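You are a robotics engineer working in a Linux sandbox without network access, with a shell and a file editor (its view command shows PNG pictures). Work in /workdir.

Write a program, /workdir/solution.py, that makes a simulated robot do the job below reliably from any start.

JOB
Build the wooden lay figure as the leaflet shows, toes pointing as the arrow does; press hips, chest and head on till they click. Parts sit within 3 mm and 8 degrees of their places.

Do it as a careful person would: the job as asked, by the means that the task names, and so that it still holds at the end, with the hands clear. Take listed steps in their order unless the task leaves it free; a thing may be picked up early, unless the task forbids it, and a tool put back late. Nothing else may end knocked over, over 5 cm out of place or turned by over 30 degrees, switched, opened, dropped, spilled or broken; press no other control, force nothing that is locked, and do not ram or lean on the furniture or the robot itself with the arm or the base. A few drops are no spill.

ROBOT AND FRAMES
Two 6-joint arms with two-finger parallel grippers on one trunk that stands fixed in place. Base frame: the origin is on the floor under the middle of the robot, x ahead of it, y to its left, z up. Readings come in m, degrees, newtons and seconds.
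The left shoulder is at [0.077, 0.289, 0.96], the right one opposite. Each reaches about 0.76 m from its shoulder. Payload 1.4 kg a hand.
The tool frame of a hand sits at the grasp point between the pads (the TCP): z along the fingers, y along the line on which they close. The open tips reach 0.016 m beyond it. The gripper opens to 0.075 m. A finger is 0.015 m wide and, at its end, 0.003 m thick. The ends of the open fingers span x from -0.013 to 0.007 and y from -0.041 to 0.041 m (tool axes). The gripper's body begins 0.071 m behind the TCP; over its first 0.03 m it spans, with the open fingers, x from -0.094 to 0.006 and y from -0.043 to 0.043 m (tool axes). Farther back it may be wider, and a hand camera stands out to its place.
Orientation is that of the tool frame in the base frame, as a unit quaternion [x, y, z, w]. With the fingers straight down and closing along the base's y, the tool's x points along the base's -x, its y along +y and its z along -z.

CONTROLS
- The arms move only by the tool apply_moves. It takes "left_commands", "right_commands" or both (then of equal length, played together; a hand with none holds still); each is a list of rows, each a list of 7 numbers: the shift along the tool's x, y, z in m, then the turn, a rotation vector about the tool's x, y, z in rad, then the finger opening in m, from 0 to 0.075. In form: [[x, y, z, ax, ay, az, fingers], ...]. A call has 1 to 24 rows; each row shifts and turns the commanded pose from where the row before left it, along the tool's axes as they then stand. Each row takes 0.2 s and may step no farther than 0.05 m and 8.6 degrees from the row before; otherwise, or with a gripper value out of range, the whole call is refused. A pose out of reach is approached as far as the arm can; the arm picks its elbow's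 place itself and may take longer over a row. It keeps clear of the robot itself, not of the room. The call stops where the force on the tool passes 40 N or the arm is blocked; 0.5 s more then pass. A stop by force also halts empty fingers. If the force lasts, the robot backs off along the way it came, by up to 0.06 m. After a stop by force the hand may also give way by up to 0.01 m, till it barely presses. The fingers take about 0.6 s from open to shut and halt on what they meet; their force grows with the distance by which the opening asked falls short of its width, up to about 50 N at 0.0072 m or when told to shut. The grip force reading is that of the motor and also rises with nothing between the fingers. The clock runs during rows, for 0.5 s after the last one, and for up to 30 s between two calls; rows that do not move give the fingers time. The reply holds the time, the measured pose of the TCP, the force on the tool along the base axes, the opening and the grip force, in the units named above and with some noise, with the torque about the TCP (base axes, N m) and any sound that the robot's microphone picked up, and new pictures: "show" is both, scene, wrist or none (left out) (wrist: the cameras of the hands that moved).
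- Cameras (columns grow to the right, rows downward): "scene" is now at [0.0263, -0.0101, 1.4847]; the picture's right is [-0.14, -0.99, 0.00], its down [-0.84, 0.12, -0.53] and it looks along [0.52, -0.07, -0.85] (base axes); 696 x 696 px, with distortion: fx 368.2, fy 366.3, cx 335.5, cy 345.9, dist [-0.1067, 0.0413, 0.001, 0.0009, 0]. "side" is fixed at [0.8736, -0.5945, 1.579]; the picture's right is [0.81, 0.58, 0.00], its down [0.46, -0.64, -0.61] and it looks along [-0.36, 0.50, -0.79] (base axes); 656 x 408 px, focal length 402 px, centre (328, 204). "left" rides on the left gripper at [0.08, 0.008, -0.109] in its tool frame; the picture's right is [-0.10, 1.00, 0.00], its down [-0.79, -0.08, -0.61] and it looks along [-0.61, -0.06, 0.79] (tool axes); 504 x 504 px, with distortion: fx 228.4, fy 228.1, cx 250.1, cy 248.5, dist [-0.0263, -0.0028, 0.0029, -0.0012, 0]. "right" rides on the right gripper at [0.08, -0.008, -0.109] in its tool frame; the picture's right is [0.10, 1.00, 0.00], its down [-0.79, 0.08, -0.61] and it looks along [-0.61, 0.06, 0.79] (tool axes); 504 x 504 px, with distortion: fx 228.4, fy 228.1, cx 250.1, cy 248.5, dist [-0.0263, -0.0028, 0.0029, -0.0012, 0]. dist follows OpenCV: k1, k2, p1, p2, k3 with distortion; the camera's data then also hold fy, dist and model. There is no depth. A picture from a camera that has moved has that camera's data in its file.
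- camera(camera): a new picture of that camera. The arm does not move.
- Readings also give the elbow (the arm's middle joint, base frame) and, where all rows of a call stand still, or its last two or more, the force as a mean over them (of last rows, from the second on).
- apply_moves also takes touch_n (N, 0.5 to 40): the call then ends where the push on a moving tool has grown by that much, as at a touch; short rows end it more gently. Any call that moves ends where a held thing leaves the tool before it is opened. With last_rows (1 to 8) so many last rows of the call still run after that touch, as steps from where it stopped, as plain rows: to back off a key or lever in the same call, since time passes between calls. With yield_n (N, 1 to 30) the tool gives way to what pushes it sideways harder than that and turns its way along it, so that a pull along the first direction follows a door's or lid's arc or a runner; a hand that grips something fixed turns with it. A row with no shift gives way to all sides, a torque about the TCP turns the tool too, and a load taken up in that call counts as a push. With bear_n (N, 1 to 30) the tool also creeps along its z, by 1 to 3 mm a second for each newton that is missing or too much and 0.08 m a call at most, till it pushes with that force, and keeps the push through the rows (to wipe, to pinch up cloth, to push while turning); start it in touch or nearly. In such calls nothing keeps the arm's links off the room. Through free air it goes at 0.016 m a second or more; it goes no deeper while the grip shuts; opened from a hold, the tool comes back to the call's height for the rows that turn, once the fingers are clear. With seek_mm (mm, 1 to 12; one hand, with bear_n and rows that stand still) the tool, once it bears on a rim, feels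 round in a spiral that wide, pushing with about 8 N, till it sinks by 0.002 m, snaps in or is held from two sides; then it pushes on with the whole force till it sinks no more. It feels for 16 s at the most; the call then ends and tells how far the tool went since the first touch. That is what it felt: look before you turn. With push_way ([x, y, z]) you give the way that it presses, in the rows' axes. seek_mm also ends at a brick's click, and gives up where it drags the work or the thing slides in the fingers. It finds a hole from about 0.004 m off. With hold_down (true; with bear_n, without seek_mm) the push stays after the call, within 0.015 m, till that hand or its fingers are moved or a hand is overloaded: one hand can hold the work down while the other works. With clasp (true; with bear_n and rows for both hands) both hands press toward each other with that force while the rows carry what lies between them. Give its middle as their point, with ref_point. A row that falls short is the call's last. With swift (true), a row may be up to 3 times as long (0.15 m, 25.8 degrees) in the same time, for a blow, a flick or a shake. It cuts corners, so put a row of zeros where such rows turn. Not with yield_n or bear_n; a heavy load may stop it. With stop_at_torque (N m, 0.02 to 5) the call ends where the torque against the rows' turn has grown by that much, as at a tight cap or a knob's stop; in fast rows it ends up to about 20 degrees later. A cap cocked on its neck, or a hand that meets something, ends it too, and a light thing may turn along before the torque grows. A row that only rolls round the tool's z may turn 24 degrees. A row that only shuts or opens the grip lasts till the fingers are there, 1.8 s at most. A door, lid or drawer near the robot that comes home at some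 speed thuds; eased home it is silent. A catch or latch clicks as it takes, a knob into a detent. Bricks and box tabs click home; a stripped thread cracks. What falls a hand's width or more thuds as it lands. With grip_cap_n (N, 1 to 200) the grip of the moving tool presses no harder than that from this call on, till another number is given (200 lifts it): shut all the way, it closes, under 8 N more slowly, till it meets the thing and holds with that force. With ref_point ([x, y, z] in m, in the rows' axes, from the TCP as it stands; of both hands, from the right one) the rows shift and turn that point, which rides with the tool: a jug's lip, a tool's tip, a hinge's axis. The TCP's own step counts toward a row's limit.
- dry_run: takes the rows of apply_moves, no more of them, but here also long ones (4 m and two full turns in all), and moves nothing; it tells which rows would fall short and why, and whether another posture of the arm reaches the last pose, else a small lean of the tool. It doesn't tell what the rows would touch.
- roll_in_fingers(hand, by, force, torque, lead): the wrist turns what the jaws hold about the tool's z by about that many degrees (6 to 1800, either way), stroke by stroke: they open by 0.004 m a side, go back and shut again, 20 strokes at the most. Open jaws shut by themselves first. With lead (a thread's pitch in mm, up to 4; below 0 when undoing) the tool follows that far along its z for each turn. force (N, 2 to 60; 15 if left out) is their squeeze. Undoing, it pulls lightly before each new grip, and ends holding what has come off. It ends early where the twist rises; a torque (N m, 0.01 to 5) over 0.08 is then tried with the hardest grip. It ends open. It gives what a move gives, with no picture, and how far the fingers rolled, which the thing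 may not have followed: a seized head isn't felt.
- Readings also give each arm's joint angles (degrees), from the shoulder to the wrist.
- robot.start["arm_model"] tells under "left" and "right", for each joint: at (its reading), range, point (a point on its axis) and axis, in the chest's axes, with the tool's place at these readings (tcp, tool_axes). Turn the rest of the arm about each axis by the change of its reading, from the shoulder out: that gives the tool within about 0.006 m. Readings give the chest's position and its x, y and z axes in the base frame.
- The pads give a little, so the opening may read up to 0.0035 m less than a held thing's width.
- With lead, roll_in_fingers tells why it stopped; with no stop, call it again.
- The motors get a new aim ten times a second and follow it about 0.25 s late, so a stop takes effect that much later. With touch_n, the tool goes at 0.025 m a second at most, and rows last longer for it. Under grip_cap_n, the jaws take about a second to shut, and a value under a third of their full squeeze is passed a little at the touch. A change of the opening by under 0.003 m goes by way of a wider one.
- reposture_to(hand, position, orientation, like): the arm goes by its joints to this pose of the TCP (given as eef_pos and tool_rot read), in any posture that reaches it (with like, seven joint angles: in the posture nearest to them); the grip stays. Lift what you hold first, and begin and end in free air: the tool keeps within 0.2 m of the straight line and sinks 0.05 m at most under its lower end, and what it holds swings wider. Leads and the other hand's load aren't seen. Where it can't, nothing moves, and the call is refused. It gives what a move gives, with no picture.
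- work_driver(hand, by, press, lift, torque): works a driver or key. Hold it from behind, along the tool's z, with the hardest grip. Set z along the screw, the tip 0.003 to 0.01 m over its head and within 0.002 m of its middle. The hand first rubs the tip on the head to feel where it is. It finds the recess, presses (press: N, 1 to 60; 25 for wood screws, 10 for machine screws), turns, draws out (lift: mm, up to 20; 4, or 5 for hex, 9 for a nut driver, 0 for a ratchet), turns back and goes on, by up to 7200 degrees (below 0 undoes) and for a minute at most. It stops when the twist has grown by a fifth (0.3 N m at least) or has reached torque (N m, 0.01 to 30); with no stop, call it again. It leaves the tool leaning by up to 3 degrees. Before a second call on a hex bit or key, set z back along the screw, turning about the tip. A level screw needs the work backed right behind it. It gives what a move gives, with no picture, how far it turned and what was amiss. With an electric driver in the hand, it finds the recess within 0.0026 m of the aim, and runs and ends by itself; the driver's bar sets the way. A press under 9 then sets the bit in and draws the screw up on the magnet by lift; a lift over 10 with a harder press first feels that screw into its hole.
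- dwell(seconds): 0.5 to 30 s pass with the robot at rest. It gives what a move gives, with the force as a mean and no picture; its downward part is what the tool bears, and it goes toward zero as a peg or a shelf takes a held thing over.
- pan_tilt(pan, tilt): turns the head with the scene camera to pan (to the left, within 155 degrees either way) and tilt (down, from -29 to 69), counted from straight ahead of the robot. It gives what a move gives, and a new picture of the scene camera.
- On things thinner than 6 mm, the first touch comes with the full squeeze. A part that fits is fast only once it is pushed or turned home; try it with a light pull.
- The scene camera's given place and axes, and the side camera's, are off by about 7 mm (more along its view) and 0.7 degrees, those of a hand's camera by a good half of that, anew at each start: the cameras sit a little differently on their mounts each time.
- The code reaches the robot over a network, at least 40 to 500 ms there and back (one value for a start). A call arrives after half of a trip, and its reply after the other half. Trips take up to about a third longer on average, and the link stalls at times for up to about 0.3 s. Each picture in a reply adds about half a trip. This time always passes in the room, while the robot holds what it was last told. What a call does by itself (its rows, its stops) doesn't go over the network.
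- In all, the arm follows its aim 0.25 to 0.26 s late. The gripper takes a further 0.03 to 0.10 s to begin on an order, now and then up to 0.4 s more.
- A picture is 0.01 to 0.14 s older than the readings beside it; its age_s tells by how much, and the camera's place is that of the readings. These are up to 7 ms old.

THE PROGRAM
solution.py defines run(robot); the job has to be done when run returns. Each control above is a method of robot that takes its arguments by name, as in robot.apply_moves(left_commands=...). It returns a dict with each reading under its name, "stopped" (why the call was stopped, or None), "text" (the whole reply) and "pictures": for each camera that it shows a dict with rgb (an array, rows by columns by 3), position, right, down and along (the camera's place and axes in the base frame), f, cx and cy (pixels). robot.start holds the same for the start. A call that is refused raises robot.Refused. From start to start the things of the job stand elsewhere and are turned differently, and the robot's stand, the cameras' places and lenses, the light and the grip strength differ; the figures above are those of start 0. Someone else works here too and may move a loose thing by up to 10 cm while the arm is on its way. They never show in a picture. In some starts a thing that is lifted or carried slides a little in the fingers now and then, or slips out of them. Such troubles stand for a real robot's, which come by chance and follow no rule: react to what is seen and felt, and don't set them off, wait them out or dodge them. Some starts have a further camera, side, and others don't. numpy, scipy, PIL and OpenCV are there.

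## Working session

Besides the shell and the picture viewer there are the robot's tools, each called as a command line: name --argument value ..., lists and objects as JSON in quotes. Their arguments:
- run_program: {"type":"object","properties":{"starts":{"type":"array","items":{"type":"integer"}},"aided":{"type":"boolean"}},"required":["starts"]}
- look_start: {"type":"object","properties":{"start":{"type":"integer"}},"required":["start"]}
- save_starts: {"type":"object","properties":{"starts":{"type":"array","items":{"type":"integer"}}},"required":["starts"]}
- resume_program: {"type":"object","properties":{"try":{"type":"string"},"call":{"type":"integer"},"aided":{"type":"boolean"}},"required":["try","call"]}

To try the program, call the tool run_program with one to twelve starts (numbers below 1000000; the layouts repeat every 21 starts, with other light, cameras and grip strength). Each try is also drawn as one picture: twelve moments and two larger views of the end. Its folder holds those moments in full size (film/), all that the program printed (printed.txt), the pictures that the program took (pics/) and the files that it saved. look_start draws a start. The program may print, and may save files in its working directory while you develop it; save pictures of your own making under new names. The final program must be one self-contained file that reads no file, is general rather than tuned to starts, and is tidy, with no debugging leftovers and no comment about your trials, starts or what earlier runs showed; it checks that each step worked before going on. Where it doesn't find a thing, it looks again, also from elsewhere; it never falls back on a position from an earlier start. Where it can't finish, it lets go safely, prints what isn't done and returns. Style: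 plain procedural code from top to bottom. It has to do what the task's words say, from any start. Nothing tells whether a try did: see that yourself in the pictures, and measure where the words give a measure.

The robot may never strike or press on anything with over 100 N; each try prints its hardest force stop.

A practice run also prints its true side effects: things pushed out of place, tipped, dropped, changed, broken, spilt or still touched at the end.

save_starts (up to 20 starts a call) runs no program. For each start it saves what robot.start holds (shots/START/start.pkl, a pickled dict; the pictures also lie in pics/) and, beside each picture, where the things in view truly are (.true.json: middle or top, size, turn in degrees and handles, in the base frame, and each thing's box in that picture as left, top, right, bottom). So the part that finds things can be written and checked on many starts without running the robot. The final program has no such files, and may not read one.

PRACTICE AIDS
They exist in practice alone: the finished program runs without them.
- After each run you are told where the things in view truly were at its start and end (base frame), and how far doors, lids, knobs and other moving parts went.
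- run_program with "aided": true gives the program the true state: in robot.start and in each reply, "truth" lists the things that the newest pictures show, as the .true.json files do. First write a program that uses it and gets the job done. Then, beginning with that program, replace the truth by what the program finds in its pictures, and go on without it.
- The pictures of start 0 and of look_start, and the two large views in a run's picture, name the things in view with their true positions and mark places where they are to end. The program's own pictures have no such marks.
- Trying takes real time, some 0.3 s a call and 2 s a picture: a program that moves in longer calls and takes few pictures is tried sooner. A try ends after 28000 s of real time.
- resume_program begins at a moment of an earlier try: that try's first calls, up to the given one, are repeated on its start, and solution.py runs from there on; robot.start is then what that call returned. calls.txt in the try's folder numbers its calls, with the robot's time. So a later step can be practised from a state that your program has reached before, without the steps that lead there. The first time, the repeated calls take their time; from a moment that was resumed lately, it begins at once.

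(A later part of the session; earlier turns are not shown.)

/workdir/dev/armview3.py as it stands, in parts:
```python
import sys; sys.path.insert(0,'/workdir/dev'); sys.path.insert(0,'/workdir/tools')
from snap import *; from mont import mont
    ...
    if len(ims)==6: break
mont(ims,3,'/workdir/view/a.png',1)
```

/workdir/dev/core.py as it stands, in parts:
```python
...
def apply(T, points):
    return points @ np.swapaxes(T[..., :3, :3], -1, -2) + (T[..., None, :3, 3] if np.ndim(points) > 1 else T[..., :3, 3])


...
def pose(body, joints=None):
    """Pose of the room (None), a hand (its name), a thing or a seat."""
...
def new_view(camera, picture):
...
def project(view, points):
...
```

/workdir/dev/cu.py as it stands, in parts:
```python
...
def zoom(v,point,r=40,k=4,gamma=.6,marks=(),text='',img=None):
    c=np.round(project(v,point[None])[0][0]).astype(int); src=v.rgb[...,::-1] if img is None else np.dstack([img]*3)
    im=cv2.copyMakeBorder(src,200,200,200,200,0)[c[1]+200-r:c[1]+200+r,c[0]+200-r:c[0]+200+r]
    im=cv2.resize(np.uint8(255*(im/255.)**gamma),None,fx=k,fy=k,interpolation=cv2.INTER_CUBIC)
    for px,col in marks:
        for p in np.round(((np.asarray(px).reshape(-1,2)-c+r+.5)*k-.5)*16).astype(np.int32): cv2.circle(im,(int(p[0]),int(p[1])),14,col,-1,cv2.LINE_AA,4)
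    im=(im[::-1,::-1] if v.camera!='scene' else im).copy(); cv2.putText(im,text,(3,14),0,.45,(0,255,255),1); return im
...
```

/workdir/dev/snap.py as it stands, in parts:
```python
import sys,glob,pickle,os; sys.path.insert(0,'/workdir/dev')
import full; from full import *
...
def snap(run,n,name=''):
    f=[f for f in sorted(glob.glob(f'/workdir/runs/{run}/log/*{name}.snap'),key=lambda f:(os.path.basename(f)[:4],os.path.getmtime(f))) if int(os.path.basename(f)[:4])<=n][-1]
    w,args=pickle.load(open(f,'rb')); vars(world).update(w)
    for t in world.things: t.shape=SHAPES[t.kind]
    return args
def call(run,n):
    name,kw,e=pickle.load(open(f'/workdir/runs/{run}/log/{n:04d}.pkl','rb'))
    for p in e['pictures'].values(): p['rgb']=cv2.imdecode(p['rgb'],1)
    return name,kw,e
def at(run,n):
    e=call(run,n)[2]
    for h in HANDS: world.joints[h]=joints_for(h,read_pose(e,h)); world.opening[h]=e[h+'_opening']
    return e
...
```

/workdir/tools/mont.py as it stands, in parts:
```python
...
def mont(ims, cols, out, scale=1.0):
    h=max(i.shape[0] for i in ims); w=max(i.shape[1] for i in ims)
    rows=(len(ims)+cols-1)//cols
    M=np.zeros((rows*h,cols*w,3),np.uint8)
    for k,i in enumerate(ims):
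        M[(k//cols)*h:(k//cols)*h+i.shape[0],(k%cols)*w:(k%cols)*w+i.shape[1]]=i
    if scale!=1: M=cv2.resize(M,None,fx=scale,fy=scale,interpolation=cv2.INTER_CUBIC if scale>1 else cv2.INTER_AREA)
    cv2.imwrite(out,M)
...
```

```bash
cd /workdir && cat src/20_parts.py src/50_measure.py
```

```text
# ---------------------------------------------------------------------------------------------------- the parts
# Each part's frame has its origin at the mouth of its bore and z along the bore. The figure faces -y.

def lathe(radii, heights, squash=1., sides=24):
    """Vertices of a turned piece. Millimetres in, metres out; a pair of heights is spread evenly."""
    z = np.linspace(*heights, len(radii)) if len(heights) == 2 else heights
    a = np.arange(sides) * 2 * np.pi / sides
    return np.array([(r * np.cos(t), r * np.sin(t) * squash, h) for r, h in zip(radii, z) for t in a]) * MM


def ball(centre, radius):
    a = np.linspace(.15, np.pi - .15, 11)
    return lathe(radius * np.sin(a), -radius * np.cos(a)) + centre


def spheres_in(points):
    """A few spheres that fill a convex piece to within 2 mm of its surface."""
    planes = facets(points, SIX_SIDES)
    step = max(1.5 * MM, np.ptp(points, axis=0).max() / 30)
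    cells = grid(*[(a + b) / 2 + step * np.arange(-n, n + 1) for a, b in zip(points.min(0), points.max(0))
                   for n in [int((b - a) / 2 / step)]])
    depth = -np.max([cells @ p[:3] + p[3] for p in planes], axis=0)
    inner = np.c_[cells, depth][depth > .55 * depth.max()]
    skin = np.r_[cells[(depth > 0) & (depth < step)], points[::3]]
    covers = np.array([norm(skin - s[:3]) < s[3] + 2 * MM for s in inner])
    chosen = []
    while covers.sum(1).max() > len(skin) / 300:
        chosen.append(covers.sum(1).argmax())
        covers = covers[:, ~covers[chosen[-1]]]
    return inner[chosen] + [0, 0, 0, .5 * MM]


def shape(pieces, ways, grips, makeshifts=(), leans=((X, 90),), rods=(), pins=(), flips=False, bored=True):
    """ways: how many turns about z look alike (0: any). grips: (point in mm, azimuths in degrees or None, width).
    makeshifts: further grips, in which it may turn. leans: the ways it can lie other than upright (axis, degrees).
    flips: whether it is the same upside down. bored: whether its bore goes right through."""
    points = np.vstack([p for _, p in pieces])
    spheres = [spheres_in(p) for m, p in pieces if m != BARE]
    spheres += [chain(a, b, r, 2 * r) for a, b, r in list(rods) + list(pins)]
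    return Record(pieces=pieces, ways=ways, grips=grips, makeshifts=makeshifts, leans=leans, rods=rods, flips=flips,
                  bored=bored, points=points, spheres=np.vstack(spheres), height=points[:, Z].max(),
                  middle=(points.min(0) + points.max(0)) / 2)


FOOT_SECTIONS = [(12, 3.5, 3.2, 7), (8, 6.4, 5.4, 12.5), (1, 7.3, 6.5, 13), (-6, 7.8, 6.2, 13), (-12, 8.1, 7, 10.8),
                 (-18, 8.3, 8.1, 7.8), (-24, 6.4, 5.6, 6.6), (-30, 3.6, 3.6, 4.8)]
FOOT = np.array([(s * w, y, z) for y, low, high, top in FOOT_SECTIONS for s in (-1, 1)
                 for w, z in ((low, 0), (low, top / 2), (high, top))]) * MM
ARROW = np.array([(-11.5, -36.5, 20), (11.5, -36.5, 20), (0, -52.5, 20)]) * MM
LEG_RODS = [shift(s * .018, 0, .020) for s in (-1, 1)]
ARM_RODS = [shift(s * .0329, 0, .043) @ turn(Y, s * 28 * DEG) for s in (-1, 1)]
LEG_ROD_LENGTH, ARM_ROD_LENGTH, ROD_RADIUS = .143, .097, .002
CROSSWISE = (0, 90, 180, 270)

SHAPES = {
    'stand': shape([(DARK, lathe([62, 62, 56.5], [5.5, 14.3, 20.2], sides=72)), (BARE, ARROW)], 1,
                   [((s * 18, 0, 148), None, 4) for s in (-1, 1)], leans=(),
                   rods=[(T[:3, 3], apply(T, UP * LEG_ROD_LENGTH), ROD_RADIUS) for T in LEG_RODS], bored=False),
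    'foot': shape([(LIGHT, FOOT)], 1, [((0, y, z), (90, 270), 16) for y, z in ((2, 7), (-6, 7), (-15, 5.5))],
                  [((0, -9, 4.7), (0, 180), 42)], leans=((Y, 96), (Y, -96), (Y, 180))),
    'shin': shape([(LIGHT, lathe([5.5, 6.1, 6.7, 7.2, 7.6, 8.05, 8.2, 7.8, 6.3], [0, 49.2]))], 0, [((0, 0, 33), None, 17)]),
    'knee': shape([(DARK, lathe([5.2, 6.6, 7.6, 8.1, 8.3, 8.1, 7.6, 6.6, 5.2], [0, 14]))], 0, [((0, 0, 7), None, 17)],
                  flips=True),
    'thigh': shape([(LIGHT, lathe([6.6, 7.6, 8.6, 9.4, 10, 10.5, 10.5, 9.9, 8.3], [0, 54.2]))], 0, [((0, 0, 36), None, 22)]),
    'hips': shape([(LIGHT, lathe([23.7, 26.8, 29.5, 29.8, 29.6, 28, 25, 21.8, 10.5], [0, 30], .55, 40))], 2,
                  [((0, 0, 45), CROSSWISE, 6), ((0, 0, 14), (0, 180), 33)], pins=[(UP * .03, UP * .054, .0035)], bored=False),
    'waist': shape([(DARK, lathe([8.7, 10.6, 11.8, 12.5, 12.8, 12.5, 11.8, 10.6, 8.7], [0, 13.7]))], 0,
                   [((0, 0, 7), None, 26)], leans=((X, 45), (X, 90)), flips=True),
    'chest': shape([(LIGHT, lathe([18.3, 21, 24.5, 27, 28.5, 28.8, 27.3, 14.3], [0, 7.7, 15.4, 23, 30.7, 38.4, 46, 53.3], .6, 40))]
                   + [(DARK, ball(T[:3, 3], 9.4)) for T in ARM_RODS], 2,
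                   [((0, 0, 39), (0, 180), 34.5), ((0, 0, 60), None, 5)],
                   rods=[(apply(T, UP * .009), apply(T, UP * ARM_ROD_LENGTH), ROD_RADIUS) for T in ARM_RODS],
                   pins=[(UP * .053, UP * .062, .0025)], bored=False),
    'head': shape([(LIGHT, lathe([6, 8.8, 10.8, 12.6, 13.6, 13.3, 11.3, 8.1, 4.2],
                                 [13, 14.5, 18, 23.3, 29.6, 35.8, 41.1, 44.7, 46])),
                   (DARK, lathe([7.5, 6.4], [0, 14]))], 0, [((0, 0, 31), None, 27)], bored=False),
    'upper arm': shape([(LIGHT, lathe([6.2, 7.2, 7.8, 7.85, 7.85, 7.65, 7.3, 6.8, 6.3], [0, 31.3])),
                        (DARK, lathe([4.9, 6.7, 7.1, 6.7, 5.2], [31.3, 42]))], 0,
                       [((0, 0, 18), None, 16), ((0, 0, 36.5), None, 14)]),
    'forearm': shape([(LIGHT, lathe([5.7, 6.6, 6.8, 6.7, 6.4, 6, 5.7, 5.2, 4.7], [0, 35.2]))], 0,
                     [((0, 0, 17), None, 13), ((0, 0, 29), None, 11)]),
    'hand': shape([(LIGHT, lathe([5.4, 6.5, 7.9, 8.5, 8.9, 8.6, 8.05, 6.7, 3.2], [0, 29.2], .75))], 2,
                  [((0, 0, 16), (0,), 14)], [((0, 0, 16), (30, 60, 75, 90, 105, 120, 150), 16.5)], bored=False),
}
KIT = ['stand', 'hips', 'waist', 'chest', 'head'] + 2 * ['foot', 'shin', 'knee', 'thigh', 'upper arm', 'forearm', 'hand']


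# ---------------------------------------------------------------------------------------------------- pictures

LEAFLET = slab((0, 72, 260, -20, 412), (285, 170, 182, -20, 412))
FINGERTIP = np.array([(5.6, 0, 16), (5.6, 3, 16), (-5.3, 0, 16), (6, 0, 4), (6, 4.9, 4), (-9.3, 0, 12), (-16.5, 0, 4)]) * MM
FINGER_SIDE = np.r_[FINGER[0][0], FINGER[1][0]]
EDGE_COLOURS = np.array([[1, 1, 0], [0, -2, .3], [-1, 1, 0]])
EDGE_SHRINK = .4


def camera_pose(picture):
    T = shift(picture['position'])
    T[:3, :3] = Rotation.from_matrix(np.array([picture['right'], picture['down'], picture['along']]).T).as_matrix()
    return T


def new_view(camera, picture):
    view = Record(camera=camera, rgb=np.ascontiguousarray(picture['rgb'], np.uint8), given=camera_pose(picture),
                  focal=np.array([picture['f'], picture.get('fy', picture['f'])]),
                  centre=np.array([picture['cx'], picture['cy']]), warp=np.array(picture.get('dist', np.zeros(5)), float),
                  joints=dict(world.joints), opening=dict(world.opening))
    place_camera(view)
    return view


def project(view, points):
    local = (points - view.T[:3, 3]) @ view.T[:3, :3]
    x, y = (local[:, :2] / np.maximum(local[:, 2:], 1e-3)).T
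    k1, k2, p1, p2 = view.warp[:4]
    r2 = np.minimum(x * x + y * y, 3)
    g = 1 + k1 * r2 + k2 * r2 * r2
    bent = np.stack([x * g + 2 * p1 * x * y + p2 * (r2 + 2 * x * x), y * g + p1 * (r2 + 2 * y * y) + 2 * p2 * x * y], 1)
    return bent * view.focal + view.centre, local[:, 2]


def to_level(view, pixels, z):
    """Where the rays of these pixels meet a level plane, at 2 m at the farthest."""
    K = np.array([[view.focal[0], 0, view.centre[0]], [0, view.focal[1], view.centre[1]], [0, 0, 1]])
    flat = cv2.undistortPoints(np.array(pixels, float).reshape(-1, 1, 2), K, view.warp)[:, 0]
    rays = unit(np.c_[flat, np.ones(len(flat))]) @ view.T[:3, :3].T
    drop = view.T[Z, 3] - z
    return view.T[:3, 3] + rays * (drop / np.maximum(-rays[:, Z], drop / 2))[:, None]


def pixel_rates(view, points, normals):
    """Pixels that each point travels along its normal for a twist of its body against the camera."""
    local = (points - view.T[:3, 3]) @ view.T[:3, :3]
    n = normals * view.focal / local[:, 2:]
    rate = np.c_[n, -(n * local[:, :2]).sum(1) / local[:, 2]] @ view.T[:3, :3].T
    return np.c_[rate, np.cross(points, rate)]


def sample(image, pixels):
    flat = pixels.reshape(-1, 2).astype(np.float32)
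    rows = np.pad(flat, ((0, 1024 - len(flat) % 1024), (0, 0))).reshape(-1, 1024, 2)
    values = cv2.remap(image, rows, None, cv2.INTER_LINEAR, borderMode=cv2.BORDER_REPLICATE)
    return values.reshape(-1, *image.shape[2:])[:len(flat)].reshape(pixels.shape[:-1] + image.shape[2:]).astype(np.float32)


def in_picture(view, pixels, border=4):
    return ((pixels > border) & (pixels < np.array(view.rgb.shape[1::-1]) - 1 - border)).all(-1)


def screened(eye, points, screens, margin):
    """Which points lie behind one of the convex pieces, seen from the eye."""
    out = np.zeros(len(points), bool)
    rays = (points - eye).T.astype(np.float32)
    for T, (_, planes) in screens:
        normals = planes[:, :3] @ T[:3, :3].T
        start = (normals @ (eye - T[:3, 3]) + planes[:, 3] - margin).astype(np.float32)
        rate = normals.astype(np.float32) @ rays
        facing = start > 0
        if facing.any():
            enter = (start[facing, None] / np.maximum(-rate[facing], 1e-9)).max(0)
            out |= (enter < 1) & (start[~facing, None] + np.minimum(enter, 1) * rate[~facing] <= 0).all(0)
    return out


def visible(view, points, margin=1.5 * MM):
    pixels, depth = project(view, points)
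    ok = in_picture(view, pixels) & (depth > .02)
    ok[ok] = ~screened(view.T[:3, 3], points[ok], view.screens, margin)
    return ok


def mat_colours(view):
    points = apply(pose(world.mat), grid(np.arange(-.24, .05, .008), np.arange(-.38, .38, .008), [0]))
    return sample(view.rgb, project(view, points[visible(view, points, .01)])[0]) + 3


def balance(views):
    """Takes each camera's colour cast from the grey mat."""
    for camera in {v.camera for v in views}:
        colours = np.vstack([mat_colours(v) for v in views if v.camera == camera])
        if len(colours) > 100:
            world.tint[camera] = np.median(colours[:, 1:2] / colours, axis=0)


def tones(view, blur=.7):
    """Logarithms of the red, green and blue of a picture, without its colour cast."""
    return np.log(cv2.GaussianBlur((view.rgb + np.float32(3)) * world.tint[view.camera].astype(np.float32), (0, 0), blur))


def classify(view):
    """Gives the view maps of how much each pixel looks like each of the materials."""
    r, g, b = cv2.split(tones(view))
    red, green, blue = cv2.split(cv2.GaussianBlur(view.rgb + np.float32(3), (0, 0), .7))
    overexposed = np.clip((np.minimum(g - b, np.log(green / blue)) - .07) / .12, 0, 1) * np.clip((red - 222) / 15, 0, 1)
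    wood = np.maximum(np.clip((r - b - .14) / .22, 0, 1) * np.clip((r - g) / .06, 0, 1), overexposed)
    dark = np.clip((r - 2 * g + b + .1) / .11, 0, 1)
    grey = np.median(np.r_[np.log(mat_colours(view)[:, 1]), g[::50, ::50].ravel()])
    black = np.clip((np.float32(grey) - g - .15) / .35, 0, 1)
    maps = [wood * (1 - dark / 2), wood * (1 + dark) / 2, 1 - wood, black, np.clip((r - g + .14) / .09, 0, 1)]
    view.material = (255 * np.array(maps + [np.maximum(wood * dark, black)])).astype(np.uint8)
    return view


def outline(view, points):
    """Evenly spaced points on the outline of a convex piece, or None if it is not in the picture."""
    pixels, depth = project(view, points)
    if depth.min() < .015 or not in_picture(view, pixels).any():
        return None
    a = cv2.convexHull(pixels.astype(np.float32), returnPoints=False)[:, 0]
    b = np.roll(a, -1)
    sides = pixels[b] - pixels[a]
    lengths = norm(sides) + 1e-9
    normals = sides[:, ::-1] * [1, -1] / lengths[:, None]
    ends = np.cumsum(lengths)
    count = int(np.clip(ends[-1] / 2.5, 10, 70))
    along = (np.arange(count) + .5) * ends[-1] / count
    k = np.searchsorted(ends, along)
    part = (ends[k] - along) / lengths[k]
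    part = (part / depth[a[k]] / (part / depth[a[k]] + (1 - part) / depth[b[k]]))[:, None]
    rim = points[a[k]] * part + points[b[k]] * (1 - part)
    return Record(points=rim, pixels=project(view, rim)[0], normals=normals[k], hull=pixels[a],
                  lines=np.c_[normals, -(normals * pixels[a]).sum(1)])


def beyond(piece, pixels):
    """How many pixels outside an outline these pixels lie."""
    return (pixels @ piece.lines[:, :2].T + piece.lines[:, 2]).max(1)


def find_edges(view, pixels, normals, reach, material):
    """Offsets along the normals at which the material ends, and which of them are plain to see."""
    t = np.arange(-2 * int(reach + 3.5), 2 * int(reach + 3.5) + 1) / 2
    spots = pixels[:, None] + normals[:, None] * t[:, None]
    colour = sample(view.rgb, spots) * world.tint[view.camera] @ EDGE_COLOURS
    made = sample(view.material[material], spots) / 255
    inside, outside = (made[:, :-12] + made[:, 2:-10]) / 2, (made[:, 10:-2] + made[:, 12:]) / 2
    contrast = (colour[:, 1:-11] + colour[:, 3:-9] - colour[:, 9:-3] - colour[:, 11:-1]) / 2
    slope = np.maximum(((colour[:, 5:-7] - colour[:, 7:-5]) * contrast).sum(2), 0)
    score = slope ** .35 * inside * np.maximum(inside - outside + .08, 0) * (1 - .4 * (t[6:-6] / (reach + 1)) ** 2)
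    row, k = np.arange(len(pixels)), score.argmax(1)
    near = k[:, None] + np.arange(2, 11)
    step = colour[row[:, None], near - 1] - colour[row[:, None], near + 1]
    weight = np.maximum((step * contrast[row, k][:, None]).sum(2), 0) ** 2
    stark = norm(contrast[row, k]) > .4 * np.maximum(norm(colour[row, k + 2]), norm(colour[row, k + 10]))
    plain = (inside[row, k] > .5) & ((inside[row, k] - outside[row, k] > .2) | stark) & (norm(contrast[row, k]) > 8)
    return (weight * t[near]).sum(1) / (weight.sum(1) + 1e-6) + EDGE_SHRINK, plain


def find_rod(view, pixels, normals, half_width, reach):
    """Offsets of the straight ridge that a rod makes near these pixels."""
    wing = int(round(2 * half_width + 3))
    n = int(2 * reach)
    t = np.arange(-n - wing, n + wing + 1) / 2
    spots = pixels[:, None, None] + normals[:, None, None] * t[:, None, None] \
        + (normals[:, ::-1] * [1, -1])[:, None, None] * np.arange(-3, 4, 1.5)[:, None]
    across = np.lib.stride_tricks.sliding_window_view(sample(view.rgb, spots).mean(2), 2 * wing + 1, axis=1)
    left, right = across[..., :1], across[..., -1:]
    core = max(wing - 4, 1)
    score = norm(np.moveaxis(across[..., wing - core:wing + core + 1] - (left + right) / 2, 2, 3)).mean(2) \
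        - .6 * norm((left - right)[..., 0])
    row = np.arange(len(pixels))
    ends = grid(np.arange(2 * n + 1), np.arange(2 * n + 1))
    lines = np.round(np.linspace(ends[:, 0], ends[:, 1], len(pixels), axis=1)).astype(int)
    k = lines[(np.clip(score, 0, 40)[row, lines].mean(1) * (1 - .3 * (norm(ends - n) / (n + 1)) ** 2)).argmax()]
    ground = left + (right - left) * np.linspace(0, 1, 2 * wing + 1)
    weight = norm(np.swapaxes((across - ground)[row, k], 1, 2))
    weight = np.minimum(weight, .7 * weight.max(1, keepdims=True)) ** 2
    return (k - n) / 2 + weight @ np.arange(-wing, wing + 1) / 2 / (weight.sum(1) + 1e-6), score[row, k] > 9


def features(view):
    """The outlines and rods that the view should show, each with the points that nothing hides."""
    found = []
    for thing in present():
        T = pose(thing, view.joints)
        for material, points in thing.shape.pieces:
            piece = outline(view, apply(T, points))
            if piece:
                piece.thing, piece.solid = thing, material != BARE
                piece.material = SOMBRE if material == DARK and thing.state == 'held' and thing.kind != 'stand' else material
                piece.ceiling = T[Z, 3] + thing.shape.height - MM if thing.kind == 'stand' else np.inf
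                found.append(piece)
        for a, b, radius in thing.shape.rods:
            ends, depth = project(view, apply(T, np.array([a, b])))
            count = int(min(norm(ends[1] - ends[0]) / 8, 20))
            if count > 1 and depth.min() > .02:
                points = apply(T, np.linspace(a, b, 2 * count + 1)[1::2])
                pixels = project(view, points)[0]
                found.append(Record(thing=thing, material=None, solid=False, points=points, pixels=pixels,
                                    normals=unit(np.gradient(pixels, axis=0))[:, ::-1] * [1, -1],
                                    half_width=radius * view.focal[0] / depth.mean()))
    if not found:
        return []
    points, pixels = np.vstack([f.points for f in found]), np.vstack([f.pixels for f in found])
    owner = np.repeat(np.arange(len(found)), [len(f.points) for f in found])
    clear, faint = visible(view, points), np.zeros(len(points), bool)
    for i, piece in enumerate(found):
        if piece.solid:
            near = clear & (owner != i) & ((pixels > piece.hull.min(0) - 3) & (pixels < piece.hull.max(0) + 3)).all(1)
            near[near] = beyond(piece, pixels[near]) < 2.5
            clear[near], faint[near] = points[near, Z] > piece.ceiling, True
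        elif piece.material is None:
            near = clear & (owner != i) & np.array([f.material is None for f in found])[owner]
            across = ((pixels[near, None] - piece.pixels) * piece.normals).sum(2)
            clear[near] = ~((abs(across) < 2 * piece.half_width + 3) & (norm(pixels[near, None] - piece.pixels) < 12)).any(1)
    for i, f in enumerate(found):
        f.points, f.pixels, f.normals, f.faint = (a[clear[owner == i]] for a in (f.points, f.pixels, f.normals, faint[owner == i]))
    return [f for f in found if len(f.points) > 2]


def fingertips(view):
    """The outlines of the camera's own fingertips if they are empty, and of the other hand's if they hold something."""
    found = []
    for hand in [h for h in HANDS if view.camera in HANDS and (h == view.camera) != bool(held(h))]:
        thing, tool = held(hand), pose(hand, view.joints)
        corners, root = (FINGER_SIDE, -.02) if thing else (FINGERTIP, .005)
        tips = [outline(view, apply(tool, (corners + [0, view.opening[hand] / 2, 0]) * [1, s, 1])) for s in (-1, 1)]
        load = thing and outline(view, apply(pose(thing, view.joints), thing.shape.points))
        for tip, twin in zip(tips, tips[::-1]) if all(tips) else ():
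            keep = (apply(inverse(tool), tip.points)[:, Z] > root) & (beyond(twin, tip.pixels) > 0)
            keep &= (beyond(load, tip.pixels) > 2.5) & visible(view, tip.points, -.003) if load else True
            found.append(Record(thing=hand, material=BLACK, points=tip.points[keep], pixels=tip.pixels[keep],
                                normals=tip.normals[keep]))
    return [f for f in found if len(f.points) > 2]


def mat_edges(view):
    """The back and side edges of the mat as the view should show them."""
    found = []
    for axis, s in (X, 1), (Y, 1), (Y, -1):
        T = pose(world.mat) @ turn(Z, heading(s * np.eye(2)[axis])) @ shift(MAT_SIZE[axis] / 2, 0, 0)
        side_shows = apply(inverse(T), view.T[:3, 3])[X] > 0
        points = apply(T, grid([0], np.linspace(-.48, .48, 40) * MAT_SIZE[1 - axis], [side_shows * (TABLE_TOP - MAT_TOP)]))
        points = points[visible(view, points, .01)]
        if len(points) > 4:
            pixels = project(view, points)[0]
            normals = unit(project(view, points + T[:3, Y] * MM)[0] - pixels)[:, ::-1] * [1, -1]
            normals *= np.sign(((project(view, points + T[:3, X] * MM)[0] - pixels) * normals).sum(1, keepdims=True))
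            found.append(Record(thing=world.mat, material=GREY, points=points, pixels=pixels, normals=normals))
    return found


def fit_outlines(views, sources=(features, fingertips), rounds=5):
    """Updates the estimate from the views, and notes in each how much of every thing it showed and how well it fitted."""
    def sense(view, k):
        view.shown, view.fitted = np.zeros((2, len(world.x)))
        for f in [f for source in sources for f in source(view)]:
            relative = jacobian(f.thing, view.joints) - view.J
            rates = pixel_rates(view, f.points, f.normals) @ relative
            doubt = np.sqrt(((rates @ world.P) * rates).sum(1).mean())
            reach = max(2., min(2.5 * doubt, max(14, .4 * np.ptp(f.pixels, axis=0).max())) * .6 ** k)
            if f.material is None:
                if reach > 4:
                    continue
                offsets, plain = find_rod(view, f.pixels, f.normals, f.half_width, reach)
            else:
                offsets, plain = find_edges(view, f.pixels, f.normals, reach, f.material)
            if f.material in (LIGHT, DARK, SOMBRE):
                view.shown[f.thing.at] += (plain | ~f.faint).sum()
                view.fitted[f.thing.at] += (plain & (abs(offsets) < 1.2)).sum()
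            if plain.sum() > max(2, .25 * len(plain)):
                weights = plain / (1 + (3 * offsets / reach) ** 2) / (.2 * reach) ** 2 / np.sqrt(max(1, plain.sum() / 6))
                yield relative, f.points, f.normals, offsets, weights, np.array([.2, .2, .3 * (f.material is not None)])
    fuse(views, sense, rounds)


def support(thing, views):
    """How many outline points of the thing and of what rides on it the views showed, and the share of them that fitted."""
    at = [t.at for t in world.things if part_of(t, thing)]
    shown = sum(v.shown[at].sum() for v in views)
    return shown, sum(v.fitted[at].sum() for v in views) / max(shown, 1)
```

```bash
cd /workdir && cat > /workdir/tools/zoom.py <<'E'
# python tools/zoom.py COLS SCALE HALF run:call[,call] ... : crops round the holder's pads (own camera) / held thing from raw pictures
import sys; sys.path.insert(0,'/workdir/dev'); sys.path.insert(0,'/workdir/tools')
from snap import *; from mont import mont
cols,scale,half=int(sys.argv[1]),float(sys.argv[2]),int(sys.argv[3]); hand=sys.argv[4]; ims=[]
for a in sys.argv[5:]:
    run,calls=a.split(':')
    for n in map(int,calls.split(',')):
        snap(run,n); e=at(run,n)
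        for c,p in e['pictures'].items():
            v=new_view(c,p); px=project(v,apply(pose(hand),np.array([[0,0,.008]])))[0][0].astype(int)
            im=np.pad(v.rgb,((half,half),(half,half),(0,0)))[px[1]:px[1]+2*half,px[0]:px[0]+2*half,::-1]
            if im.size==0: continue
            im=cv2.resize((255*(im[::-1,::-1]/255.)**.55).astype(np.uint8),None,fx=scale,fy=scale,interpolation=cv2.INTER_CUBIC)
            cv2.putText(im,f'{run[-7:]} {n} {c}',(3,14),0,.45,(0,255,255),1); ims.append(im)
mont(ims,cols,'/workdir/view/a.png',1)
E
mkdir -p /tmp/rp && cd /tmp/rp && python /workdir/tools/zoom.py 5 4 38 left 034_start43:298,301,309,312,315,320,329,340,351
```

```text
(no output)
```

View /workdir/view/a.png

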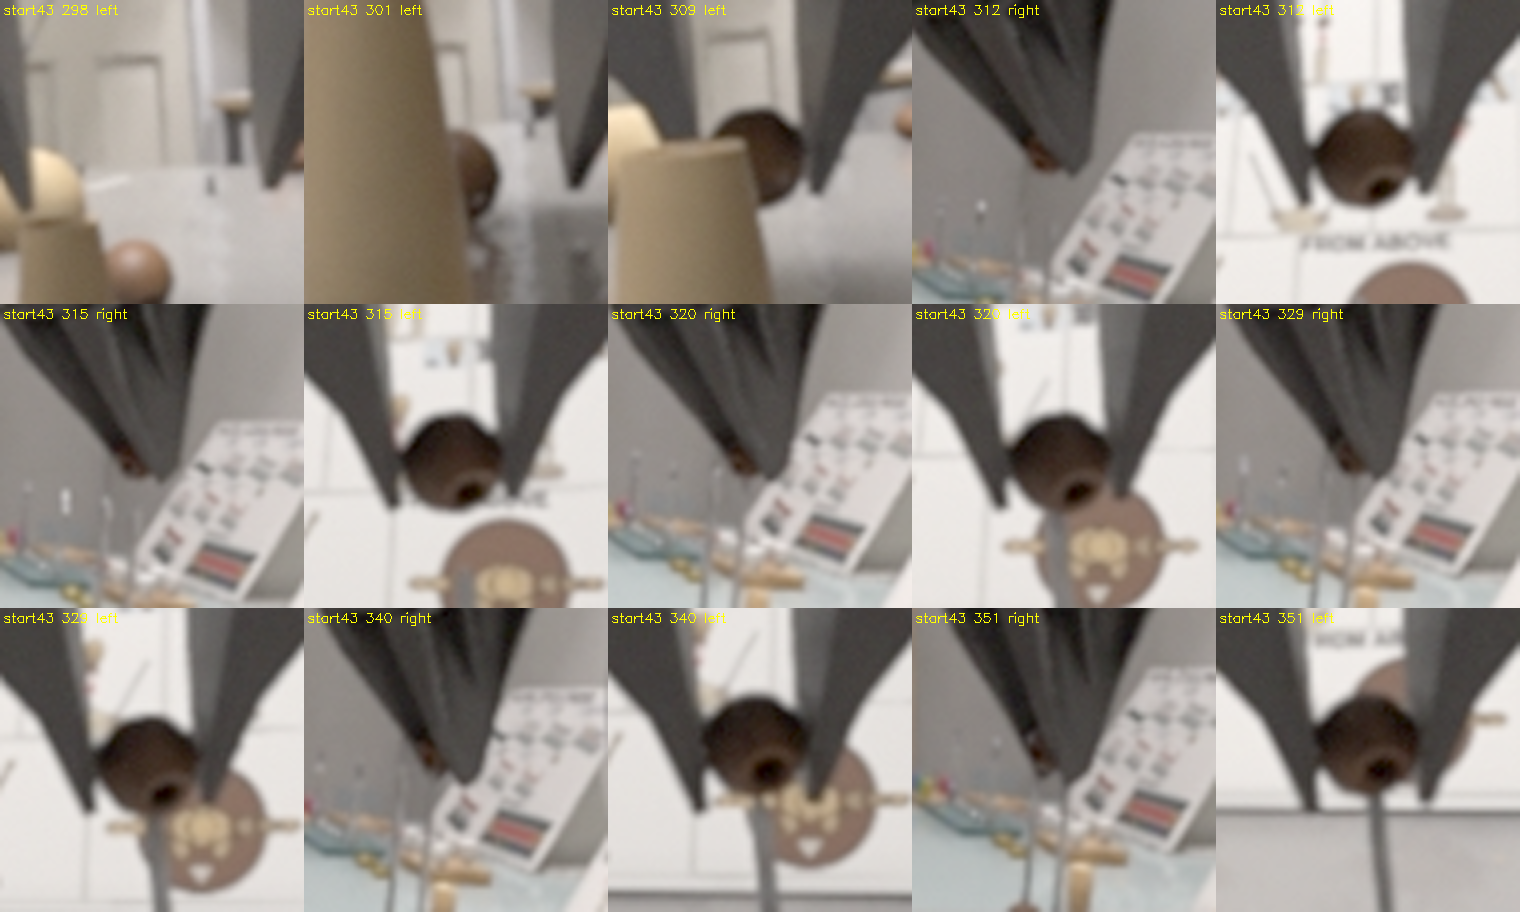

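```bash
cd /tmp/rp && python /workdir/tools/zoom.py 3 4 60 left 034_start43:277,280,288,291,296,298; cat /workdir/src/57_recognise.py
```

```text
# ---------------------------------------------------------------------------------------------------- finding parts

SCAN_LINES, AROUND = (np.arange(10) + .5) / 10, turn(Z, (np.arange(20) + .5) * np.pi / 10)[:, :2, X]
NEARBY = grid(np.arange(-4, 5), np.arange(-4, 5), [0]) * 3 * MM
CROSS = cv2.getStructuringElement(cv2.MORPH_CROSS, (3, 3))
WORST_MISFIT = .7
SIGNS = {LIGHT: np.array([1, 0]), DARK: np.array([0, 1]), BARE: np.array([0, -1])}


def upright(T):
    return T[Z, Z] > .99


def sharpness(view, place):
    """Pixels per metre."""
    return view.focal[0] / project(view, place[None])[1][0]


def turned_alike(shape, A, B):
    """Whether two poses of a shape differ by less than 40 degrees, its symmetries aside."""
    return np.einsum('ij,nij->n', A[:3, :3], (B @ alike(shape))[:, :3, :3]).max() > 1 + 2 * np.cos(40 * DEG)


def laid_down(shape, T):
    """These orientations, with the shape resting on z = 0 and its middle over the origin."""
    offset = -apply(T, shape.middle)
    offset[..., Z] = -apply(T, shape.points)[..., Z].min(-1, initial=0)
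    return shift(offset) @ T


def resting_poses(shape, count):
    """The ways in which a shape can rest: upright in steps of 15 or 30 degrees, and lying in so many directions if count > 1."""
    standing = turn(Z, np.arange(0, 360 // shape.ways, 15 if count > 12 else 30) * DEG if shape.ways else np.zeros(1))
    yaws = turn(Z, np.arange(count) * 2 * np.pi / count)
    return laid_down(shape, np.concatenate([standing] + [yaws @ turn(axis, angle * DEG) for axis, angle in shape.leans if count > 1]))


def evidence(view):
    """For each pixel, from -1 to 1, how much it speaks for light and for dark wood that no known thing explains."""
    signs = cv2.dilate(np.dstack(view.material[:2]), CROSS) / np.float32(127.5) - 1
    size = int(view.focal[0] * .06 / max(view.T[Z, 3] - MAT_TOP, .15))
    floor = cv2.morphologyEx(np.uint8((view.material[BARE] < 150) | (view.material[BLACK] > 200)),
                             cv2.MORPH_OPEN, np.ones((size, size)))
    floor = cv2.dilate(floor, np.ones((7, 7)))
    rows, columns = np.nonzero(floor)
    if len(rows):
        floor[rows, columns] = ~on_mat(to_level(view, np.c_[columns, rows], MAT_TOP), .003)
    for thing in present():
        for _, points in thing.shape.pieces:
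            piece = outline(view, apply(pose(thing, view.joints), points))
            if piece:
                hull = np.int32(np.round(piece.hull))
                cv2.polylines(cv2.fillConvexPoly(floor, hull, 1), [hull], True, 1, 3)
    signs[floor > 0] = np.minimum(signs[floor > 0], 0)
    return signs


def carve(views, signs):
    """Places on the table where all views that can tell show wood."""
    xs, ys = np.arange(-.3, .33, .002), np.arange(-.49, .55, .002)
    points = apply(pose(world.mat), grid(xs, ys, [.003]))
    wood, bare = np.zeros((2, len(points)), np.float32)
    for view, sign in zip(views, signs):
        value = sample(cv2.GaussianBlur(sign.max(2), (0, 0), 1), project(view, points)[0])
        shown = cv2.resize(np.uint8(visible(view, points.reshape(len(xs), len(ys), 3)[::4, ::4].reshape(-1, 3), .006))
                           .reshape(-(-len(xs) // 4), -1), (len(ys), len(xs)), interpolation=cv2.INTER_NEAREST).ravel()
        wood += shown * (value > .15)
        bare += shown * (value < -.4)
    solid = (wood >= min(2, len(views))) & (wood > 3 * bare)
    _, _, stats, centres = cv2.connectedComponentsWithStats(np.uint8(solid).reshape(len(xs), len(ys)))
    places = [apply(pose(world.mat), np.array([xs[0] + i * .002, ys[0] + j * .002, 0]))
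              for (j, i), area in zip(centres[1:], stats[1:, cv2.CC_STAT_AREA]) if area >= 6]
    return [np.r_[place[:2], level(place)] for place in places]


def cover(view, sums, shape, poses, offsets):
    """The evidence inside the shape's outline for each pose and offset, in square metres."""
    centre = poses[:, :3, 3].mean(0)
    pixels, depth = project(view, centre + np.r_[np.zeros((1, 3)), offsets])
    main, total = SIGNS[shape.pieces[0][0]], 0
    for points, sign in [(shape.points, main)] + [(p, .7 * (SIGNS[m] - main)) for m, p in shape.pieces[1:]]:
        flat = project(view, apply(poses, points[::2 * (len(points) // 200) + 1]).reshape(-1, 3))[0].reshape(len(poses), -1, 2)
        height = np.ptp(flat[..., 1], axis=1)[:, None]
        rows = flat[..., 1].min(1)[:, None] + height * SCAN_LINES
        limits = ((flat @ AROUND.T).max(1)[:, None] - rows[..., None] * AROUND[:, 1]) / AROUND[:, 0]
        left, right = limits[..., AROUND[:, 0] < 0].max(2), limits[..., AROUND[:, 0] > 0].min(2)
        before, through = (sample(sums, np.float32(np.stack([x - .5, rows], -1))[:, None] + np.float32(pixels[1:] - pixels[0])[:, None])
                           for x in (left, right))
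        total = total + (through - before).mean(2) @ sign * height
    return total * (depth[0] / view.focal[0]) ** 2


def guesses(sights, place, kinds):
    """The kinds and resting poses near a place that explain most wood; no two of them are alike."""
    options, chosen = [], []
    for kind in kinds:
        poses = shift(place) @ resting_poses(SHAPES[kind], 24)
        scores = np.mean([cover(*sight, SHAPES[kind], poses, NEARBY) for sight in sights[:3]], axis=0)
        options += [(score.max() * (1 + .3 * upright(T)), kind, shift(NEARBY[score.argmax()]) @ T) for T, score in zip(poses, scores)]
    for score, kind, T in sorted(options, key=lambda option: -option[0]):
        if score > 0 and len(chosen) < 12 and not any(k == kind and turned_alike(SHAPES[k], T, S) for k, S in chosen):
            chosen.append((kind, T))
    return chosen


def sights_of(place, views, sums):
    """The sharpest views that show a place, each with its sums of evidence along the rows."""
    probes = place + grid([-.008, .008], [-.008, .008], [.005, .035])
    sights = [(v, s) for v, s in zip(views, sums) if visible(v, probes).all()]
    sights.sort(key=lambda sight: -sharpness(sight[0], place))
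    return [sight for sight in sights[:4] if sharpness(sight[0], place) > .5 * sharpness(sights[0][0], place)]


def rest_doubt(shape, T, mm, degrees):
    lying = not upright(T)
    return spread([mm, mm, .3 + lying], [.2 + 6 * lying, .2 + 6 * lying, degrees * (lying or shape.ways > 0)])


def set_loose(thing, T, mm, degrees):
    """Anchors a thing as resting on the table, its place known to so many millimetres and degrees."""
    anchor(thing, 'loose', None, T, rest_doubt(thing.shape, T, mm, degrees), apply(T, thing.shape.middle))


def surface_misfit(view, shape, T, slip):
    """How badly the shades of wood, and the dark mouth of a bore, agree with a shape at this pose."""
    centres = project(view, apply(T, np.array([points.mean(0) for _, points in shape.pieces])))[0] + slip
    light, dark = (sample(view.material[m], centres[:, None] + AROUND).mean(1) + 1 for m in (LIGHT, DARK))
    wrong = np.mean([np.clip((light[i] / dark[i]) ** (1 if m == DARK else -1) - 1, 0, 1) for i, (m, _) in enumerate(shape.pieces)
                     if m != BARE])
    facing = unit(view.T[:3, 3] - T[:3, 3]) @ T[:3, Z]
    if not shape.bored or abs(facing) < .35:
        return .15 * wrong + .05
    spots = [np.c_[AROUND * radius, np.full(len(AROUND), shape.height * (facing > 0))] for radius in (MM, 4 * MM)]
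    hole, rim = (np.log(sample(view.rgb, project(view, apply(T, s))[0] + slip)[:, 0] + 3) for s in spots)
    return .15 * wrong + .15 * np.clip(1 - (np.median(rim) - hole.min()) / .4, 0, 1)


def polish(views, shape, T):
    """Fits a resting shape to views that may each be a little off. Returns how badly it fits, and its pose."""
    middle = apply(T, shape.middle)
    scales = np.array([sharpness(view, middle) for view in views])
    sigma = np.r_[rest_doubt(shape, T, 5, 15), np.repeat(1.2 + scales * MM, 2)] + 1e-6
    x, start = np.zeros(len(sigma)), shift(middle)
    for reach in np.array([5, 3.5, 2.5, 2]) * MM:
        now, rows = nudged(start, x[:6]) @ inverse(start) @ T, []
        for i, view in enumerate(views):
            pieces = [(m, outline(view, apply(now, points))) for m, points in shape.pieces]
            for material, piece in [(m, piece) for m, piece in pieces if piece]:
                keep = in_picture(view, piece.pixels)
                for other in [p for m, p in pieces if p and p is not piece and BARE not in (m, material)]:
                    keep &= beyond(other, piece.pixels) > 1
                normals, A = piece.normals[keep], np.zeros((keep.sum(), len(x)))
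                offsets, plain = find_edges(view, piece.pixels[keep] + x[6 + 2 * i:8 + 2 * i], normals, max(2, reach * scales[i]), material)
                A[:, :6], A[:, 6 + 2 * i:8 + 2 * i] = pixel_rates(view, piece.points[keep], normals), normals
                A[:, 3:6] -= np.cross(middle, A[:, :3])
                rows.append(np.c_[A, offsets, plain, np.full(len(A), max(2, reach * scales[i]))])
        A, (offsets, plain, reaches) = np.vstack(rows)[:, :-3], np.vstack(rows)[:, -3:].T
        weighted = A.T * plain / (1 + (3 * offsets / reaches) ** 2) / (.4 * reaches) ** 2
        step = np.linalg.solve(weighted @ A + np.diag(sigma ** -2), weighted @ offsets - x / sigma ** 2)
        x += step
    T = nudged(start, x[:6]) @ inverse(start) @ T
    edges = np.where(plain, np.minimum(np.square((offsets - A @ step) / 1.5), 1), 1).mean()
    surface = np.mean([surface_misfit(view, shape, T, slip) for view, slip in zip(views, x[6:].reshape(-1, 2))])
    return edges + surface + .02 * np.square(x / sigma)[2:].mean() + .05 * (not upright(T)), T


def recognise(views, things):
    """Finds lost things in the views, the best fitting first, and marks those that leave doubt.
    Returns the places with wood that nothing explains."""
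    signs = [evidence(v) for v in views]
    sums = [np.cumsum(s, axis=1) for s in signs]
    options, places = [], carve(views, signs)
    for place in places:
        sights = sights_of(place, views, sums)
        for kind, T in guesses(sights, place, sorted({t.kind for t in things})) if sights else ():
            misfit, T = polish([view for view, _ in sights], SHAPES[kind], T)
            options.append(Record(misfit=misfit, T=T, kind=kind, place=place, well_seen=sharpness(sights[0][0], place) > 600))
    options.sort(key=lambda option: option.misfit)
    for option in options:
        thing = next((t for t in things if t.kind == option.kind and t.state == 'lost'), None)
        if thing and option.misfit < WORST_MISFIT and any(place is option.place for place in places) \
                and sphere_gap(moved(option.T, thing.shape.spheres), present_spheres()) > -.005:
            rival = min([1] + [o.misfit for o in options if o.place is option.place
                               and not (o.kind == option.kind and turned_alike(thing.shape, option.T, o.T))])
            if thing is world.stand and any(t.state == 'mounted' for t in world.things):
                option.T[:3, :3] = pose(thing)[:3, :3]
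            set_loose(thing, option.T, 2.5, 7)
            thing.doubted = not (option.well_seen and upright(option.T) and option.misfit + .08 < rival
                                 and option.misfit < .25 + .2 * (thing is world.stand) and thing.kind != 'hand')
            trace('  found', thing.kind, option.T[:3, 3] * 100, np.array([option.T[Z, Z], option.misfit, rival]), thing.doubted)
            places = [place for place in places if place is not option.place]
    return [place for place in places if sphere_gap(np.r_[place, 0][None], present_spheres()) > .012]
```

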